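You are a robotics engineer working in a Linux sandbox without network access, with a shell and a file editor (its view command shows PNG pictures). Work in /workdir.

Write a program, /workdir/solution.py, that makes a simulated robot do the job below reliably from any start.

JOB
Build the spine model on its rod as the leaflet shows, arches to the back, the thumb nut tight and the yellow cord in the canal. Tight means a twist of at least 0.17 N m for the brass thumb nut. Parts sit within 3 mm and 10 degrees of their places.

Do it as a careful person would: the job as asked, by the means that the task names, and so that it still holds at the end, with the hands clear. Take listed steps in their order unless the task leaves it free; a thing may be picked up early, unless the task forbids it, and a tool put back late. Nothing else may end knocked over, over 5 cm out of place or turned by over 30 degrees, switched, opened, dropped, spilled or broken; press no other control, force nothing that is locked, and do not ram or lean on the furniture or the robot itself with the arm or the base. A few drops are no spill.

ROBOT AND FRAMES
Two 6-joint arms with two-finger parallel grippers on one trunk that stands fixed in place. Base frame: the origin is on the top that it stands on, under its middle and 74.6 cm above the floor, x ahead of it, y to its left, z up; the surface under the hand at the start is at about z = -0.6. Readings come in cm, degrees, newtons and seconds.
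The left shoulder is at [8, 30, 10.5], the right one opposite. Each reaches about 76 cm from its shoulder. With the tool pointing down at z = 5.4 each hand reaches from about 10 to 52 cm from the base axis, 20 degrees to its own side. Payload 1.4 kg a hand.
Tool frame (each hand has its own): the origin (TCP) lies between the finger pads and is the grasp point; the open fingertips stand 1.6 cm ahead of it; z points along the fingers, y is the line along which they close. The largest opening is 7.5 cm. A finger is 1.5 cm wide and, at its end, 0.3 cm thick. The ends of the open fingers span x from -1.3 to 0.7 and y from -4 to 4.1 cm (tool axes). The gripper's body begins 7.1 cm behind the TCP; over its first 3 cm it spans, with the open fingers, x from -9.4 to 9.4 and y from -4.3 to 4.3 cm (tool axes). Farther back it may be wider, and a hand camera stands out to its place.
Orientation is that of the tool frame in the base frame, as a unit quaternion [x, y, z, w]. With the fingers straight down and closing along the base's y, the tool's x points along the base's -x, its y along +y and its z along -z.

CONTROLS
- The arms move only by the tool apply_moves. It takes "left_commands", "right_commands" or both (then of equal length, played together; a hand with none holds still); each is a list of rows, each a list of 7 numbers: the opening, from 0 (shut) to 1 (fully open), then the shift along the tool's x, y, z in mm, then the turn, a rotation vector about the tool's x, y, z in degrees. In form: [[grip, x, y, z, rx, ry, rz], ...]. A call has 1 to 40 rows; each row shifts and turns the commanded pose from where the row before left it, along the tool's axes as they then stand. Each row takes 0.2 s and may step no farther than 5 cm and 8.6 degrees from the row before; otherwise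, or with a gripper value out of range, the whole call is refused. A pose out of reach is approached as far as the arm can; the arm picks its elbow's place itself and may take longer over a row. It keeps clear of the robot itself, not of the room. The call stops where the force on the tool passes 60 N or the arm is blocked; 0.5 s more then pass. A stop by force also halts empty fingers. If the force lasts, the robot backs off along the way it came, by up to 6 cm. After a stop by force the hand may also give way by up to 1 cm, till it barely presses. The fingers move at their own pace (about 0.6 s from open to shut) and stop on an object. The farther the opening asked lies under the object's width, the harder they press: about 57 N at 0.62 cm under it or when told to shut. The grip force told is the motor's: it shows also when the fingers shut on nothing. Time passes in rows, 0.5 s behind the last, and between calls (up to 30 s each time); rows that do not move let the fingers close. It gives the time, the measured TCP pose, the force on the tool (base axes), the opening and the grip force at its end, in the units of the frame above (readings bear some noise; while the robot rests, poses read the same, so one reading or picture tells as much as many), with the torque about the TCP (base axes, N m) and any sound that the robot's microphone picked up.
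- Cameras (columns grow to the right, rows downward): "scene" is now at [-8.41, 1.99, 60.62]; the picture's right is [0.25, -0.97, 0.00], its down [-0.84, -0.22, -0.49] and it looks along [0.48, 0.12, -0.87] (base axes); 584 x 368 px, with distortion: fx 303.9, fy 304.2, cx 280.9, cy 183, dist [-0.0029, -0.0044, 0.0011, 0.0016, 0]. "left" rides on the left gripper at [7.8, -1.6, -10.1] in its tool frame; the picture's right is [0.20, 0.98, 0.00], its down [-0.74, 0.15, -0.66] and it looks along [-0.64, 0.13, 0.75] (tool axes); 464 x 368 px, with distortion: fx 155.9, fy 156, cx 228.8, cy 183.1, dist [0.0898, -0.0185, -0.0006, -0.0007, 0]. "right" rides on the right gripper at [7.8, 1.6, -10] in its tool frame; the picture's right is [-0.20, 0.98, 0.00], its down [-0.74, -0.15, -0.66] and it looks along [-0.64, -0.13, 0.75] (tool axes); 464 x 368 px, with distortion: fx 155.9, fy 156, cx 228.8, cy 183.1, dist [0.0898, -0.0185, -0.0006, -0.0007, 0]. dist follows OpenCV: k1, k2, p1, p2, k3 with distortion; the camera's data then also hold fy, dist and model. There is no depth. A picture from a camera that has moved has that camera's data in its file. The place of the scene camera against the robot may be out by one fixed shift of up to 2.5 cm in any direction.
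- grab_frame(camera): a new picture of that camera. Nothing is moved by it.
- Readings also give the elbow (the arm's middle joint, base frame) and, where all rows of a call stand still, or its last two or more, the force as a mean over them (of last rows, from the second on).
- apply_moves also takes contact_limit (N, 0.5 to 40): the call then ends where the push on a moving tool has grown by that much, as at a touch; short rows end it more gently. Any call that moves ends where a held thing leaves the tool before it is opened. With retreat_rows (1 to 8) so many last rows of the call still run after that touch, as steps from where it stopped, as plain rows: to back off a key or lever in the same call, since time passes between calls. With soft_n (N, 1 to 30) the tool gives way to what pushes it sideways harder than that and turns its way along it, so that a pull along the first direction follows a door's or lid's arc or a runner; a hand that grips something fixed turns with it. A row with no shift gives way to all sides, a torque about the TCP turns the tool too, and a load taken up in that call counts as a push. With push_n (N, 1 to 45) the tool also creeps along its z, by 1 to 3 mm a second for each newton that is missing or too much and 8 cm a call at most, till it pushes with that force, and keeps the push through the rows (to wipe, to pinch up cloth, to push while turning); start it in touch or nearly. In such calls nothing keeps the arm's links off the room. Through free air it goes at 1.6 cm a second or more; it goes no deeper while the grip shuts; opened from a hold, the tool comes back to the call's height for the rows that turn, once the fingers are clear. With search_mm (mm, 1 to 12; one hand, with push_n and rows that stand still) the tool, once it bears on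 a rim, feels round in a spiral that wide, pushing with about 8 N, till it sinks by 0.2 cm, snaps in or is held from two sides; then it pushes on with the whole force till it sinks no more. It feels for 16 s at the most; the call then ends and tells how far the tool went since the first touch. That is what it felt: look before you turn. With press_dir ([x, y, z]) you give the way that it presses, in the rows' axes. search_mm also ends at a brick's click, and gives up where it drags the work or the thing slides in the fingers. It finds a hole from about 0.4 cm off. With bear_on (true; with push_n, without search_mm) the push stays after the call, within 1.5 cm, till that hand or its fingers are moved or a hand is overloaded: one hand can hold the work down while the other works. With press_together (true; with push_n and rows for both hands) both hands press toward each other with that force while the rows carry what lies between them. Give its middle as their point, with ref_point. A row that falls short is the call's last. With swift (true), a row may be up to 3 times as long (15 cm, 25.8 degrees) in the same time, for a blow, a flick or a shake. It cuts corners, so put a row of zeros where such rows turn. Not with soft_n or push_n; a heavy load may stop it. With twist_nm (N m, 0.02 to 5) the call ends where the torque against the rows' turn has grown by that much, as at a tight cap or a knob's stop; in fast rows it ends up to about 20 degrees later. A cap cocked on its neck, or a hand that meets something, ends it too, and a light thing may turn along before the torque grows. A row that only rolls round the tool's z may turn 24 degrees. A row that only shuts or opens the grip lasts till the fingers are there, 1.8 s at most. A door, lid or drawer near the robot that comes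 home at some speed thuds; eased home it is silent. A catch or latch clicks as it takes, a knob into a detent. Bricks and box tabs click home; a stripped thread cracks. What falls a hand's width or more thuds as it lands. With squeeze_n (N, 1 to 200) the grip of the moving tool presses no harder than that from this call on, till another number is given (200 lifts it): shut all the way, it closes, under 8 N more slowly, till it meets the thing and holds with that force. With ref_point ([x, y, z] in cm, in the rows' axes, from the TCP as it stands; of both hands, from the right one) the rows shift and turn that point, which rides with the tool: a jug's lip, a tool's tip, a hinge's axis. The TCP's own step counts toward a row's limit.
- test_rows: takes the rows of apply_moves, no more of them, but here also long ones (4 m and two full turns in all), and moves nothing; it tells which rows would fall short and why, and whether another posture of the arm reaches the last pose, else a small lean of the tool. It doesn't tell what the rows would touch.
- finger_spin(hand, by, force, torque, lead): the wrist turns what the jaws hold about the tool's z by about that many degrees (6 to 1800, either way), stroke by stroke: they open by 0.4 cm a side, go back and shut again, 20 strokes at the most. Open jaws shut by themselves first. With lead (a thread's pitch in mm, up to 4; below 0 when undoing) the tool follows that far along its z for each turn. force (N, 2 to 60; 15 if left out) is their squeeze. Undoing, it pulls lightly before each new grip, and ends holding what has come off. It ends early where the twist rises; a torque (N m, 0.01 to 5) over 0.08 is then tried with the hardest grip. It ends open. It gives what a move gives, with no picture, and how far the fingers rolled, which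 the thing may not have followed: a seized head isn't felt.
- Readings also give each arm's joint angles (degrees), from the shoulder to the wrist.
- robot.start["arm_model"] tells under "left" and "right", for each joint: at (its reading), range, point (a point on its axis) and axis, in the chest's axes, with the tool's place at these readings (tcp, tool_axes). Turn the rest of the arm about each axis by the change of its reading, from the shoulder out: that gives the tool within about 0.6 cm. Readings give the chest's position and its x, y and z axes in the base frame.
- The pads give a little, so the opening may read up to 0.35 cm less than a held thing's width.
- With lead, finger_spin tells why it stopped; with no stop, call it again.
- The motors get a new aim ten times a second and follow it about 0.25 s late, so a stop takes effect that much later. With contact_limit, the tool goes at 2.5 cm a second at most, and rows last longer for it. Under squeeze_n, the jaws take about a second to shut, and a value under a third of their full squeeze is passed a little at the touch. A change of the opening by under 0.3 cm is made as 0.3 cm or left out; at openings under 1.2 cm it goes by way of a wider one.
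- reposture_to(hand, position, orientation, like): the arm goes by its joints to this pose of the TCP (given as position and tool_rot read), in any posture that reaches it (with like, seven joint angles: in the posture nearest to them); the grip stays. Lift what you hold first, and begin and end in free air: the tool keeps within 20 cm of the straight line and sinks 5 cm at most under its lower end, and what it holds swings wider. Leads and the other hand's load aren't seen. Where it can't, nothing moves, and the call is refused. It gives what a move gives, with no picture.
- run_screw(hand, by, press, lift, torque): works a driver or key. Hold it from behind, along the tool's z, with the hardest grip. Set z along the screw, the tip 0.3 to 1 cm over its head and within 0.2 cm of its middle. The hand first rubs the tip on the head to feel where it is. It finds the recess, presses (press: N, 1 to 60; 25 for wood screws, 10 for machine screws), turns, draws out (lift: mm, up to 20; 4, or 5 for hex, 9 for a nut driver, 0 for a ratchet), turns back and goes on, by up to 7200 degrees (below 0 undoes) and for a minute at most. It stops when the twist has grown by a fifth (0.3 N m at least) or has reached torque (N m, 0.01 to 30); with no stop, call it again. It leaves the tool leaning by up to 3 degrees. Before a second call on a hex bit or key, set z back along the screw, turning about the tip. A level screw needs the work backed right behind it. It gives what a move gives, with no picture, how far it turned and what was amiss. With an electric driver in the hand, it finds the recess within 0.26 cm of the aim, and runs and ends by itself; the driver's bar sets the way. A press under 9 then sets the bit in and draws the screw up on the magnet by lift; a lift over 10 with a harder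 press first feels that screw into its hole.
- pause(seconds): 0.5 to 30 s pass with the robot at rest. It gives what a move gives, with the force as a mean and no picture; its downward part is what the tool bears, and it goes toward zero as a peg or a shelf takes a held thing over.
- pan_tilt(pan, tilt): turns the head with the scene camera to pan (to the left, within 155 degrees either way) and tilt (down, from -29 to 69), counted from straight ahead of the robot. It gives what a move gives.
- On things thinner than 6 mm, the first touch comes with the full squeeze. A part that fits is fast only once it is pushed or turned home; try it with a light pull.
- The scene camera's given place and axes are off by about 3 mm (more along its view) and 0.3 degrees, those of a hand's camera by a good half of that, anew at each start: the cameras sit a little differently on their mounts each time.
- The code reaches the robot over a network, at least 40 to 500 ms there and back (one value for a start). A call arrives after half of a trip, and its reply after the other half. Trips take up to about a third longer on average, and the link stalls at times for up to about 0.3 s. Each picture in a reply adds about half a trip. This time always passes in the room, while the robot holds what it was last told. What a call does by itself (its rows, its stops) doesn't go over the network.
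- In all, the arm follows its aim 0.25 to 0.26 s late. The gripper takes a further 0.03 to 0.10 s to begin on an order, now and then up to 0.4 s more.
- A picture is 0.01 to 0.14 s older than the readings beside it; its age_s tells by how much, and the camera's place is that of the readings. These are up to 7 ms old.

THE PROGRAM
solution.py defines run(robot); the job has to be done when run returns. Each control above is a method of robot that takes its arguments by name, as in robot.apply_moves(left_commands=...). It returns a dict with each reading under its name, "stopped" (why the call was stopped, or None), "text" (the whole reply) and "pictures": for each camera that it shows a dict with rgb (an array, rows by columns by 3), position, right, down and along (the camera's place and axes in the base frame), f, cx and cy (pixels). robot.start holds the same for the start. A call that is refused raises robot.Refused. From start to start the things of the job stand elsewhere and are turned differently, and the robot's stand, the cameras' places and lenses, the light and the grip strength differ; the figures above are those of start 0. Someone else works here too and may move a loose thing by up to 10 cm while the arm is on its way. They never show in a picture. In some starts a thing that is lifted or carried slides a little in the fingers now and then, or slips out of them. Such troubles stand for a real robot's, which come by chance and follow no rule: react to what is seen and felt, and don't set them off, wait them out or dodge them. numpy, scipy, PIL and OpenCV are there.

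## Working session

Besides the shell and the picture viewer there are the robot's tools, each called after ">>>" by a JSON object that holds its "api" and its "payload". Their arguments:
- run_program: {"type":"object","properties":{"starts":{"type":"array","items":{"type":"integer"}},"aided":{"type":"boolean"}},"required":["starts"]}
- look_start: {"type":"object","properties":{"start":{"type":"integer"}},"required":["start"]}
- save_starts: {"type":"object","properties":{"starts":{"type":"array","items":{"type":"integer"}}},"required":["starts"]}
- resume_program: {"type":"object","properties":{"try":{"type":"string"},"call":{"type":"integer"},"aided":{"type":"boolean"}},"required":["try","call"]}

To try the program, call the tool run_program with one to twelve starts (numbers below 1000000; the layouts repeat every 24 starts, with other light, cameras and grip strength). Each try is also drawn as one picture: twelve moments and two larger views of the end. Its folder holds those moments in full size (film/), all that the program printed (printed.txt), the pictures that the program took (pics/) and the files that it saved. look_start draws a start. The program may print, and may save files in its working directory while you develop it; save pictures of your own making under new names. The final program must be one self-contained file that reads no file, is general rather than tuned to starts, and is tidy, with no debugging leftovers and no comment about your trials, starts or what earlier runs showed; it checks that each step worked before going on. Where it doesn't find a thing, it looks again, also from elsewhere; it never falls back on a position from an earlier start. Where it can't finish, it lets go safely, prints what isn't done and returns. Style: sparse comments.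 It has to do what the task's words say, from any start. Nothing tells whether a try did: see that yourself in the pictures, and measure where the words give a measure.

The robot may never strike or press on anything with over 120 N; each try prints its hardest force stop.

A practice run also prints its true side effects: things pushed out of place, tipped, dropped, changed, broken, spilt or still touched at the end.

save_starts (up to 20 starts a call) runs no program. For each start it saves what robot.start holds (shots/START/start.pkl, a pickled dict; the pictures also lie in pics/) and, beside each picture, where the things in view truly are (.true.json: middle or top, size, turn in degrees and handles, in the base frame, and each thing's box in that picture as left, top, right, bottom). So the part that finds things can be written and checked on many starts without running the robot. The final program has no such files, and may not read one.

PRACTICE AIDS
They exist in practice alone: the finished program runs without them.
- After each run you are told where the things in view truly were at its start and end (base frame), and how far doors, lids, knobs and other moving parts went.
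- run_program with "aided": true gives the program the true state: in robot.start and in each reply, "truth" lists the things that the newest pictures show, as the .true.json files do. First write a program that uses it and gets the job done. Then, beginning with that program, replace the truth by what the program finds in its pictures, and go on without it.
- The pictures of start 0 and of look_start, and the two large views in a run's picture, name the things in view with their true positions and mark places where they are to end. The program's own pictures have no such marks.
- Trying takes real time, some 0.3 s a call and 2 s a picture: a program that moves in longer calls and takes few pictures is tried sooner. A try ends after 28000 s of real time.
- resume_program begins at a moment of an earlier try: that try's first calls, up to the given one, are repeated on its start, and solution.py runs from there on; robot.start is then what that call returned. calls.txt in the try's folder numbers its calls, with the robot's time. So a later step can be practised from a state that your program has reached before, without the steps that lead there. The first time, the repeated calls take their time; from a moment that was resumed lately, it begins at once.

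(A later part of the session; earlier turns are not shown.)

```bash
cd /workdir && cat mk.sh mock.sh && cat tools/mock.py && wc -l src/*
```

```text
#!/bin/sh
cd /workdir; cat src/[a-w]_*.py "$@" > solution.py; python3 -c "import ast;ast.parse(open('solution.py').read())"
export OMP_NUM_THREADS=1 OPENBLAS_NUM_THREADS=1
python3 tools/mock.py 0 1 2 3 4 5 6 7 8 9 10 11 > /tmp/m1.txt 2>&1 &  python3 tools/mock.py 12 13 14 15 16 17 18 19 20 21 22 23 > /tmp/m2.txt 2>&1; wait
cat /tmp/m1.txt /tmp/m2.txt | python3 -c "
import sys,re
for l in sys.stdin:
    w=l.split();print(w[0]+w[1],*re.findall(r'<<.*?>>|\w+-?\d+\*\d+|rod[0-4]',l),end='; ') if w[0].isdigit() else print(l,end='')"
import sys;sys.path.insert(0,'tools')
import w;from w import *
class Mock:
    class Refused(Exception):pass
    def __init__(s,st):
        s.start=st;s.ch={k:Chain(st,k) for k in('left','right')};s.d=dict(st);s.d['text']='';s.q={k:np.array(st[k+'_joint angles'],float)[JOINTS] for k in s.ch};s.P={k:s.ch[k].nominal(s.q[k]) for k in s.ch};s.calls=0;s.width=0;s.tw=0
    def out(s,k):
        a=s.ch[k].nominal_joints(*s.P[k]);q=s.q[k]=np.clip(s.q[k],a-Arm.FRICTION,a+Arm.FRICTION);s.d[k+'_joint angles']=np.insert(q,2,0);s.d[k+'_position']=s.ch[k].nominal(q)[0];return dict(s.d)
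    def apply_moves(s,**kw):
        for k in s.ch:
            for r in kw.get(k+'_commands',[]):
                assert norm(r[1:4])<50 and norm(r[4:])<8.6 and 0<=r[0]<=1,r
                p,R=s.P[k];s.P[k]=p+R@r[1:4]/10,R@from_rotvec(r[4:]);s.d[k+'_opening']=r[0]*7.5 or s.width;s.d['clock']+=.2;s.out(k)
        s.d['clock']+=.8;s.calls+=1;s.tw+='twist_nm' in kw;return dict(s.d,stopped='the torque grew' if 'twist_nm' in kw and s.tw>=10 else None)
    def reposture_to(s,hand,position,orientation):s.P[hand]=np.array(position),Rotation.from_quat(orientation).as_matrix();s.d['clock']+=.8;s.calls+=1;return s.out(hand)
    def pause(s,seconds):return dict(s.d)
    def pan_tilt(s,pan,tilt):return dict(s.d)
    def grab_frame(s,camera):return s.start
def same(view,mask,t,*a):return Thing(t.kind,t.p,t.yaw,.9*(t.kind!='vertebra'),t.shape.colours)
w.locate=w.identify=same;w.rod_place=lambda v,p,*a:(LOG.append(f'rod{len(v)}'),p)[1];World.search=World.review=World.name_vertebrae=lambda *a:[]
LOG=[]
class B(Builder):
    def survey(s):
        for a in s.arms:s.fold(a)
        W=s.world=World.__new__(World);W.middle,W.yaw,T=s.layout;W.things=[same(0,0,Thing(*t)) for t in T];W.refuted=[]
        for k in W.missing():
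            if k not in FIXTURES:
                k=next(c for c in TIPS if not W.all(c)) if k=='vertebra' else k;s.builder=s.arms[0];t=same(0,0,Thing(k,vec(20,-10,0)));sp,c=s.free_spots(t);t.p=sp[c[:,0].argmin(),0];W.things.append(t)
        return []
    def calibrate(s,*a):return 0
    def explore(s):pass
    def snug(s,*a):super().snug(*a);return [.4]
    def gauge(s,*a):return 2.4
    def pick(s,t,g):s.robot.width=g.width;LOG.append(f'{t.kind[:2]}{g.arm.side[0].upper()}{g.tilt}'+('*%.0f'%g.cost)*int(g.cost>abs(g.tilt)/40+.1) if (g.twist,g.tilt) not in((0,50),(0,55)) or g.arm is not s.builder else '.');super().pick(t,g)
    def recover(s):raise RuntimeError
def one(n,layout=None):
    m=Mock(ld(f'shots/{n%24}/start.pkl'));job=B(m);job.layout=layout or ld('v/layouts.pkl')[n];LOG.clear();t0=time.time()
    try:
        job.prepare()
        for k in ORDER:
            try:job.mount(k)
            except Trouble as e:
                LOG.append(f'<<{k}: {e}>>');job.held=None;job.world.things=[t for t in job.world.things if t.kind!=k or k=='disc'];job.world.things.append(Thing(k,job.stand.p+job.top*UP,job.stand.yaw));job.top+=SHAPES[k].height
        m.width=2.3;job.tighten();job.lay_cord();job.park(job.builder)
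    except Trouble as e:LOG.append(f'<<{e}>>')
    print(n,job.builder.side[0],round(m.d['clock']),m.calls,round(time.time()-t0),' '.join(LOG).replace(' .','.'),flush=True);return job
if __name__=='__main__':
    for n in map(int,sys.argv[1:]):one(n)
  192 src/a_geom.py
  125 src/b_space.py
  144 src/c_calib.py
  141 src/d_arm.py
  141 src/e_shapes.py
  187 src/f_vision.py
  190 src/g_world.py
  193 src/h_rig.py
  264 src/i_plan.py
  279 src/j_job.py
 1856 total
```

```bash
cd /workdir && cat src/a_geom.py src/b_space.py src/d_arm.py
```

```text
import itertools

import cv2
import numpy as np
from scipy import fft, ndimage
from scipy.optimize import linear_sum_assignment
from scipy.spatial.transform import Rotation

UP = np.array([0.0, 0.0, 1.0])
JOINTS = [0, 1, 3, 4, 5, 6]


def norm(v):
    return np.linalg.norm(v, axis=-1)


def unit(v):
    return v / norm(v)[..., None]


def wrap(angle, period=360.0):
    return (angle + period / 2) % period - period / 2


def vec(x, y, z):
    return np.stack(np.broadcast_arrays(x, y, z), -1).astype(float)


def heading(angle):
    return vec(np.cos(np.radians(angle)), np.sin(np.radians(angle)), 0)


def bearing(v):
    return np.degrees(np.arctan2(v[..., 1], v[..., 0]))


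def apply(rot, v):
    return (rot @ np.asarray(v, float)[..., None])[..., 0]


def turn(axis, angle):
    a = np.radians(angle)
    i, j = (axis + 1) % 3, (axis + 2) % 3
    rot = np.zeros(np.shape(a) + (3, 3))
    rot[..., axis, axis] = 1
    rot[..., i, i] = rot[..., j, j] = np.cos(a)
    rot[..., j, i] = np.sin(a)
    rot[..., i, j] = -np.sin(a)
    return rot


def from_rotvec(degrees):
    return Rotation.from_rotvec(degrees, degrees=True).as_matrix()


def to_rotvec(rot):
    return Rotation.from_matrix(rot).as_rotvec(degrees=True)


def attitude(yaw, tilt):
    """Tool axes with the fingers raised by tilt from straight down toward the heading yaw."""
    return turn(2, yaw) @ turn(1, 180.0 - np.asarray(tilt))


class Chain:
    """Kinematics of one arm, as read from the motors and as calibrated by its camera."""

    # base turn, base shift, joint offsets, sag, play of the first joint, camera turn, camera shift
    SPREAD = np.array([1, 1.5, 1, 1, .7, .7, 1, 1, 2.5, 2, 2, .1, .15, .3, .5, .1,
                       .2, .2, .2, .15, .15, .15])

    def __init__(self, start, side):
        model = start["arm_model"][side]
        points = np.array(model["point"])[JOINTS] + start["chest position"]
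        axes = np.array(model["axis"])[JOINTS]
        at = np.array(model["at"])[JOINTS]
        self.low, self.high = np.array(model["range"])[JOINTS].T
        self.mirror = -np.sign(axes[0, 2])
        self.base = vec(*points[0, :2], points[1, 2])
        fore = points[3] - points[2]
        self.crank = at[1] + at[2] - np.degrees(np.arccos(unit(fore)[2]))
        self.links = norm(np.array([points[1] - self.base, points[2] - points[1], fore,
                                    np.cross(points[4] - points[3], axes[4])]))
        self.hand = np.zeros(3)
        wrist, rot = self.nominal(at)
        self.hand = rot.T @ (np.add(model["tcp"], start["chest position"]) - wrist)
        self.cal = np.zeros(len(self.SPREAD))

    def skeleton(self, q):
        """Shoulder, elbow and both wrist points, and the tool's axes."""
        yaw = -self.mirror * q[..., 0]
        pitch = np.cumsum(q[..., 1:4], -1) - [0, self.crank, 0]
        out = heading(yaw)[..., None, :]
        a = np.radians(np.concatenate([np.full_like(q[..., :1], 90), pitch], -1))[..., None]
        points = self.base + np.cumsum(self.links[:, None] * (np.sin(a) * out + np.cos(a) * UP), -2)
        rot = (turn(2, yaw) @ turn(1, pitch[..., 2]) @ turn(0, self.mirror * (90 - q[..., 4]))
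               @ turn(2, -self.mirror * q[..., 5]))
        return points, rot

    def nominal(self, q):
        points, rot = self.skeleton(q)
        return points[..., 3, :] + apply(rot, self.hand), rot

    def nominal_joints(self, p, rot):
        wrist = p - apply(rot, self.hand) - self.base
        yaw = bearing(wrist)
        local = turn(2, -yaw) @ rot
        pitch = np.degrees(np.arctan2(local[..., 0, 2], local[..., 2, 2])) % 360
        local = turn(1, -pitch) @ local
        swing = np.degrees(np.arctan2(-local[..., 1, 2], local[..., 2, 2]))
        roll = np.degrees(np.arctan2(-local[..., 0, 1], local[..., 0, 0]))
        offset, upper, fore, drop = self.links
        r = norm(wrist[..., :2]) - offset - drop * np.sin(np.radians(pitch))
        z = wrist[..., 2] - drop * np.cos(np.radians(pitch))
        bend = np.arccos(np.clip((r * r + z * z - upper ** 2 - fore ** 2) / (2 * upper * fore), -1, 1))
        q2 = np.degrees(np.arctan2(r, z) - np.arctan2(fore * np.sin(bend), upper + fore * np.cos(bend)))
        q3 = np.degrees(bend) + self.crank
        m = self.mirror
        return np.stack([-m * yaw, q2, q3, pitch - q2 - q3, 90 - m * swing, -m * roll], -1)

    def joint_error(self, q, cal):
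        points, rot = self.skeleton(q)
        yaw = -self.mirror * q[..., 0]
        reach = np.sum((points - self.base) * heading(yaw)[..., None, :], -1)
        levers = np.diff(reach, axis=-1) * [0.33, 0.22, 0.13]
        levers[..., 2] += 0.9 * np.sum(rot[..., 2] * heading(yaw), -1)
        error = np.zeros(q.shape)
        error[..., 1:] = cal[6:11]
        error[..., 1:4] += cal[11:14] * (np.cumsum(levers[..., ::-1], -1)[..., ::-1] - [6, 5, 0])
        error[..., 4] += cal[14] * self.mirror * np.sum(rot[..., 2] * heading(yaw + 90), -1)
        return error

    def pose(self, q, play=0.0, cal=None):
        cal = self.cal if cal is None else cal
        true = q + self.joint_error(q, cal)
        true[..., 0] += cal[15] * play
        p, rot = self.nominal(true)
        lean = from_rotvec(cal[:3])
        return apply(lean, p - self.base) + self.base + cal[3:6], lean @ rot

    def joints(self, p, rot):
        lean = from_rotvec(-self.cal[:3])
        true = self.nominal_joints(apply(lean, p - self.base - self.cal[3:6]) + self.base, lean @ rot)
        return true - self.joint_error(true - self.joint_error(true, self.cal), self.cal)

    def room(self, q):
        """Degrees left to the nearest joint limit, the stretched elbow or the wrist over the base."""
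        limits = np.minimum(q - self.low, self.high - q).min(-1)
        wrist = np.sum((self.skeleton(q)[0][..., 3, :] - self.base) * heading(-self.mirror * q[..., 0]), -1)
        return np.min([limits, (q[..., 2] - self.crank - 12) / 2, 3 * (wrist - 4), 72 - abs(q[..., 4] - 90)], 0)

    def raised(self, q, heights):
        """Postures straight above q or, at the edge of the reach, lifted by the shoulder alone."""
        p, rot = self.pose(q)
        if self.room(self.joints(p + 5 * UP, rot)) > 2:
            return self.joints(p + np.outer(heights, UP), rot)
        return q - np.outer(np.degrees(heights) / norm(p - self.base), np.eye(6)[1])


class Camera:
    """A pinhole camera with lens distortion at a pose."""

    def __init__(self, picture):
        self.rgb = picture["rgb"]
        self.matrix = np.array([[picture["f"], 0, picture["cx"]],
                                [0, picture.get("fy", picture["f"]), picture["cy"]], [0, 0, 1.0]])
        self.dist = np.array(picture.get("dist", np.zeros(5)), float)
        self.p = np.array(picture["position"], float)
        self.rot = Rotation.from_matrix(np.array([picture[k] for k in ("right", "down", "along")]).T).as_matrix()

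    def project(self, points):
        local = (points - self.p) @ self.rot
        depth = np.maximum(local[..., 2], 0.1)
        x, y = local[..., 0] / depth, local[..., 1] / depth
        far = np.maximum(np.hypot(x, y) / 2, 1)
        x, y = x / far, y / far
        k1, k2, p1, p2 = self.dist[:4]
        r = x * x + y * y
        gain = 1 + k1 * r + k2 * r * r
        xy = np.stack([x * gain + 2 * p1 * x * y + p2 * (r + 2 * x * x),
                       y * gain + 2 * p2 * x * y + p1 * (r + 2 * y * y)], -1)
        return xy * np.minimum(far, 5)[..., None] * np.diag(self.matrix)[:2] + self.matrix[:2, 2]

    def rays(self, pixels):
        """Unit rays in the camera's own axes."""
        xy = cv2.undistortPointsIter(np.array(pixels, float).reshape(-1, 1, 2), self.matrix, self.dist,
                                     None, None, (cv2.TERM_CRITERIA_COUNT, 20, 0))[:, 0]
        return unit(vec(*xy.T, 1))

    def on_plane(self, pixels, z):
        rays = self.rays(pixels) @ self.rot.T
        return self.p + rays * ((z - self.p[2]) / np.minimum(rays[:, 2:], -1e-3))


class Trouble(Exception):
    """A step did not go as planned; the caller may look again and retry."""


class Knock(Trouble):
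    """The arm has met something hard."""


def block(centre, top, yaw=0.0, half=(0.0, 0.0), radius=0.0):
    """An upright obstacle: a rectangle with rounded corners that rises to top."""
    return [centre[0], centre[1], yaw, half[0], half[1], radius, top]


def block_distance(points, blocks):
    x, y, yaw, a, b, radius, top = np.array(blocks, np.float32).T
    points = points.astype(np.float32)
    dx, dy = points[..., :1] - x, points[..., 1:2] - y
    c, s = np.cos(np.radians(yaw)), np.sin(np.radians(yaw))
    u, v = np.maximum(abs(c * dx + s * dy) - a, 0), np.maximum(abs(c * dy - s * dx) - b, 0)
    side, above = np.sqrt(u * u + v * v) - radius, points[..., 2:] - top
    outside = np.sqrt(np.maximum(side, 0) ** 2 + np.maximum(above, 0) ** 2)
    return (outside + np.minimum(np.maximum(side, above), 0)).min(-1)


def frame_blocks(chain, pole=75.0):
    frame = [block((0, 0), 3.5, radius=5.8), block((-2, 0), pole, half=(2, 0), radius=4.0)]
    for foot in (chain.base, chain.base * [1, -1, 1]):
        frame += [block(foot, 16.0, radius=7.0), block(foot, 2.6, half=(3.8, 10.2), radius=0.6)]
    return frame


def finger_balls(opening):
    half = opening / 2
    shape = [(0.0, 0.0, 1.0, 0.7), (-0.3, 0.3, 0.0, 0.9), (-1.0, 0.5, -1.0, 1.1),
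             (-0.8, 0.9, -3.0, 1.3), (-3.0, 0.9, -3.0, 1.4),
             (-1.0, 1.2, -5.5, 1.7), (-4.2, 1.2, -5.5, 1.8), (-7.5, 1.2, -6.6, 1.7)]
    return np.array([(x, s * (half + y), z, r) for x, y, z, r in shape for s in (-1, 1)])


def hand_balls(mirror):
    rails = [(x, y, -8.4, 1.8) for x in (-1.2, -4.4, -7.7) for y in (-3, 0, 3)]
    motor = [(-4.4, 0, -11.5, 3.2), (-4.4, 0, -16.0, 3.5)]
    camera = [(x, -mirror * y, -11.2, r) for x, y, r in ((0.5, 0.7, 0.9), (3, 1.0, 0.9), (5.5, 1.3, 0.9))]
    return np.array(rails + motor + camera + [(8.5, -mirror * 1.75, -11.0, 1.75)])


class Body:
    """An arm as a set of balls, the hand's first."""

    ARM_RADII = np.array([3.8, 4.6, 3.8, 3.5, 3.5, 4.5, 5.5, 4.2, 3.8, 3.8])

    def __init__(self, chain, opening, load=None):
        self.chain = chain
        self.load = np.zeros((0, 4)) if load is None else load
        self.tool = np.vstack([self.load, finger_balls(opening), hand_balls(chain.mirror)])
        self.radii = np.r_[self.tool[:, 3], self.ARM_RADII]

    def centres(self, q):
        p, rot = self.chain.pose(q)
        hand = p[..., None, :] + self.tool[:, :3] @ np.swapaxes(rot, -1, -2)
        shoulder, elbow, knuckle, wrist = np.moveaxis(self.chain.skeleton(q)[0], -2, 0)
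        across = heading(90 - self.chain.mirror * q[..., 0])
        motor = wrist + 6.0 * np.cross(unit(wrist - knuckle), across)
        arm = ([motor] + [knuckle + t * (elbow - knuckle) for t in np.linspace(0, 1, 6)]
               + [elbow + t * (shoulder - elbow) for t in (0.25, 0.5, 0.75)])
        return np.concatenate([hand, np.stack(arm, -2)], -2)

    def clearance(self, q, blocks, others=None):
        """The least gap to the table, the blocks, the robot's own frame and the other arm."""
        c, r, n = self.centres(q), self.radii, len(self.tool)
        free = block_distance(c, blocks) - r
        free[..., n + 1:] -= np.clip(free[..., n + 1:] - 0.1, 0, 1.5)
        gaps = [free.min(-1), (c[..., 2] - r)[..., len(self.load) + 6:].min(-1)]
        gaps.append((block_distance(c[..., :-3, :], frame_blocks(self.chain)) - r[:-3]).min(-1))
        gaps.append((norm(c[..., :n, None, :] - c[..., None, -6:, :]) - r[:n, None] - r[-6:]).min((-1, -2)) - 0.5)
        if others is not None:
            gaps.append((norm(c[..., ::2, None, :] - others[:, :3]) - r[::2, None] - others[:, 3]).min((-1, -2)) - 4)
        return np.where(self.chain.room(q) > 1, np.min(gaps, 0), -9)

    def height(self, q):
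        return (self.centres(q)[..., 2] - self.radii).min(-1)


def between(a, b, step=2.0):
    return np.linspace(a, b, int(abs(b - a).max() / step) + 2)[1:]


def route(chain, start, goal, free):
    """Corners of a free path in joint space, from two trees that grow toward each other."""
    rng = np.random.default_rng(0)
    weight = np.array([1, 1, 1, 0.6, 0.4, 0.3])

    def grow(tree, target):
        branch = min(tree, key=lambda b: norm((b[-1] - target) * weight))
        steps = between(branch[-1], target)
        good = np.cumprod(free(steps)).sum()
        reached = good == len(steps)
        if reached or good > 2:
            tree.append(branch + [steps[-1 if reached else good * 2 // 3]])
        return reached

    trees = [[start]], [[goal]]
    if grow(trees[0], goal):
        return [goal]
    for i in range(600):
        target = start + rng.uniform() * (goal - start) + rng.normal(0, rng.uniform(5, 45), 6)
        if i % 6 < 2:
            p, rot = chain.pose((start, goal)[i % 2])
            target = chain.joints(p + rng.uniform([-7, -7, 0], [7, 7, 14]), rot)
        grow(trees[i % 2], target)
        if grow(trees[1 - i % 2], trees[i % 2][-1][-1]):
            break
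    else:
        return None
    corners = trees[0][-1] + trees[1][-1][-2::-1]
    for _ in range(2):
        points = np.vstack([corners[0]] + [between(a, b, 12) for a, b in zip(corners, corners[1:])])
        kept = [0]
        while kept[-1] < len(points) - 1:
            ahead = range(len(points) - 1, kept[-1] + 1, -1)
            kept.append(next((k for k in ahead if free(between(points[kept[-1]], points[k])).all()), kept[-1] + 1))
        corners = list(points[kept[::-1]])
    return corners[1:]


def straight(start, end, step=1.5, angle=4.0):
    """Poses along a straight move, without the first."""
    shift, twist = end[0] - start[0], to_rotvec(end[1] @ start[1].T)
    t = np.linspace(0, 1, int(max(norm(shift) / step, norm(twist) / angle)) + 2)[1:, None]
    return start[0] + t * shift, from_rotvec(t * twist) @ start[1]


class Arm:
    """Drives one arm along joint paths and makes up for the friction in its joints."""

    FRICTION = np.array([0.2, 0.42, 0.4, 0.42, 0.3, 0.36])
    STIFFNESS = np.array([80, 80, 80, 10, 10, 10])
    SPAN = 7.5

    def __init__(self, robot, side):
        self.robot, self.side = robot, side
        self.chain = Chain(robot.start, side)
        self.q, self.play, self.grip, self.lost = None, 0.0, 1.0, False
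        self.read(robot.start)
        self.aim = self.goal = self.q
        self.bias, self.middle = np.zeros(3), np.zeros(3)

    def read(self, reply):
        q = np.array(reply[self.side + "_joint angles"], float)[JOINTS]
        p = self.chain.nominal(q + np.eye(7, 6, -1) * 0.1)[0]
        slope = (p[1:] - p[0]) * 10
        q += slope @ np.linalg.solve(slope.T @ slope + 0.12 * np.eye(3), reply[self.side + "_position"] - p[0])
        if self.q is not None:
            self.play = np.clip(self.play + (q[0] - self.q[0]) / 0.12, -1, 1)
        self.q, self.reply = q, reply
        self.lost |= "left the tool" in (reply.get("stopped") or "")
        self.opening = reply[self.side + "_opening"]

    def pose(self):
        return self.chain.pose(self.q, self.play)

    def target(self):
        return self.chain.pose(self.goal)

    def sync(self):
        """Make the robot's commanded pose the one that the arm stands in."""
        self.aim = self.goal = self.q
        p, rot = self.chain.nominal(self.q)
        try:
            self.read(self.robot.reposture_to(hand=self.side, position=p.tolist(),
                                              orientation=Rotation.from_matrix(rot).as_quat().tolist()))
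        except self.robot.Refused:
            pass

    def rows(self, path):
        p, rot = self.chain.nominal(np.vstack([self.aim, path]))
        back = np.swapaxes(rot[:-1], 1, 2)
        return np.c_[np.full(len(back), self.grip), 10 * apply(back, np.diff(p, axis=0)), to_rotvec(back @ rot[1:])]

    def send(self, path, **options):
        rows = self.rows(path)
        pieces = np.maximum(norm(rows[:, 1:4]) / 48, norm(rows[:, 4:]) / 8.3).astype(int) + 1
        path = np.vstack([np.linspace(a, b, n + 1)[1:] for a, b, n in zip([self.aim, *path], path, pieces)])
        for first in range(0, len(path), 40):
            part = path[first:first + 40]
            self.read(self.robot.apply_moves(**{self.side + "_commands": self.rows(part).tolist()}, **options))
            self.aim = part[-1]
            short = any(words in self.reply["text"] for words in ("out of reach", "would meet"))
            if short or self.reply["stopped"]:
                why = self.reply["stopped"] or "fell short"
                self.sync()
                raise (Knock if "force" in why or "blocked" in why else Trouble)(f"the {self.side} arm stopped: {why}")

    def follow(self, path, **options):
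        lead = self.FRICTION * np.clip(np.diff(np.vstack([self.q, path]), axis=0) / 0.1, -1, 1)
        self.goal = path[-1]
        self.send(path + lead, **options)

    def line(self, p, rot=None, step=1.5, **options):
        start = self.target()
        path = self.chain.joints(*straight(start, (p, start[1] if rot is None else rot), step))
        if self.chain.room(path).min() < 0:
            raise Trouble("out of the arm's reach")
        self.follow(path, **options)

    def swing(self, corners, knocks):
        """Move through these postures; after a knock, note its place as an obstacle and go back."""
        path = [self.goal]
        for corner in corners:
            p, rot = self.chain.nominal(np.linspace(path[-1], corner, 21))
            turns = to_rotvec(rot[1:] @ np.swapaxes(rot[:-1], 1, 2))
            count = 20 * max(norm(np.diff(p, axis=0)).max() / 4.2, norm(turns).max() / 7.5)
            path += list(np.linspace(path[-1], corner, int(count) + 2)[1:])
        path = np.array(path)
        try:
            self.follow(path[1:])
        except Knock:
            p = self.pose()[0]
            knocks.append(block(p, p[2] + 10, radius=6))
            self.follow(path[abs(path - self.q).max(1).argmin()::-1])
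            raise

    def shift(self, by, step=1.5):
        self.line(self.target()[0] + by, step=step)

    def lower(self, q):
        """Come down into a posture, with a stop just above it to take out the error."""
        path = self.chain.raised(q, [3.0, 1.8, 1.0, 0.4, 0.0])
        self.follow(path[:3])
        self.follow(path[3:] + np.clip(path[2] - self.q, -1.2, 1.2))

    def rise(self, height):
        self.follow(self.chain.raised(self.goal, height * np.array([0.15, 0.4, 0.7, 1.0])))

    def hover(self, point, rot, offset, tolerance):
        """Bring the tool's point offset onto point, repeating one approach from above till it lands well."""
        for _ in range(5):
            path = self.chain.joints(point - rot @ offset + self.bias + np.outer([1.5, 0.8, 0.3, 0], UP), rot)
            path[0] -= [0.5, 0, 0, 0, 0.8, 0.8]
            self.follow(path)
            error = point - self.carried(offset)
            self.bias = np.clip(self.bias + 0.8 * error, -0.7, 0.7)
            if norm(error * [1, 1, 0.4]) < tolerance:
                break

    def bear(self, q, point, force, torque):
        """Go to a posture while the hand, held fast, exerts this force at point and this torque."""
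        p, rot = self.chain.pose(q + np.eye(7, 6, -1))
        axes = to_rotvec(rot[1:] @ rot[0].T)
        levers = (np.degrees(p[1:] - p[0]) + np.cross(axes, point - p[0])) / 100
        self.follow([q + np.degrees((levers @ force + axes @ torque) / self.STIFFNESS)])
        self.goal = q

    def carried(self, offset):
        p, rot = self.pose()
        return p + rot @ offset

    def jaws(self, width, **options):
        self.grip, self.lost = min(width / self.SPAN, 1.0), False
        self.send(self.aim[None], **options)

    def view(self):
        picture = self.robot.grab_frame(camera=self.side)["pictures"][self.side]
        return View(picture, self.chain, self.q, self.play, self.opening)
```

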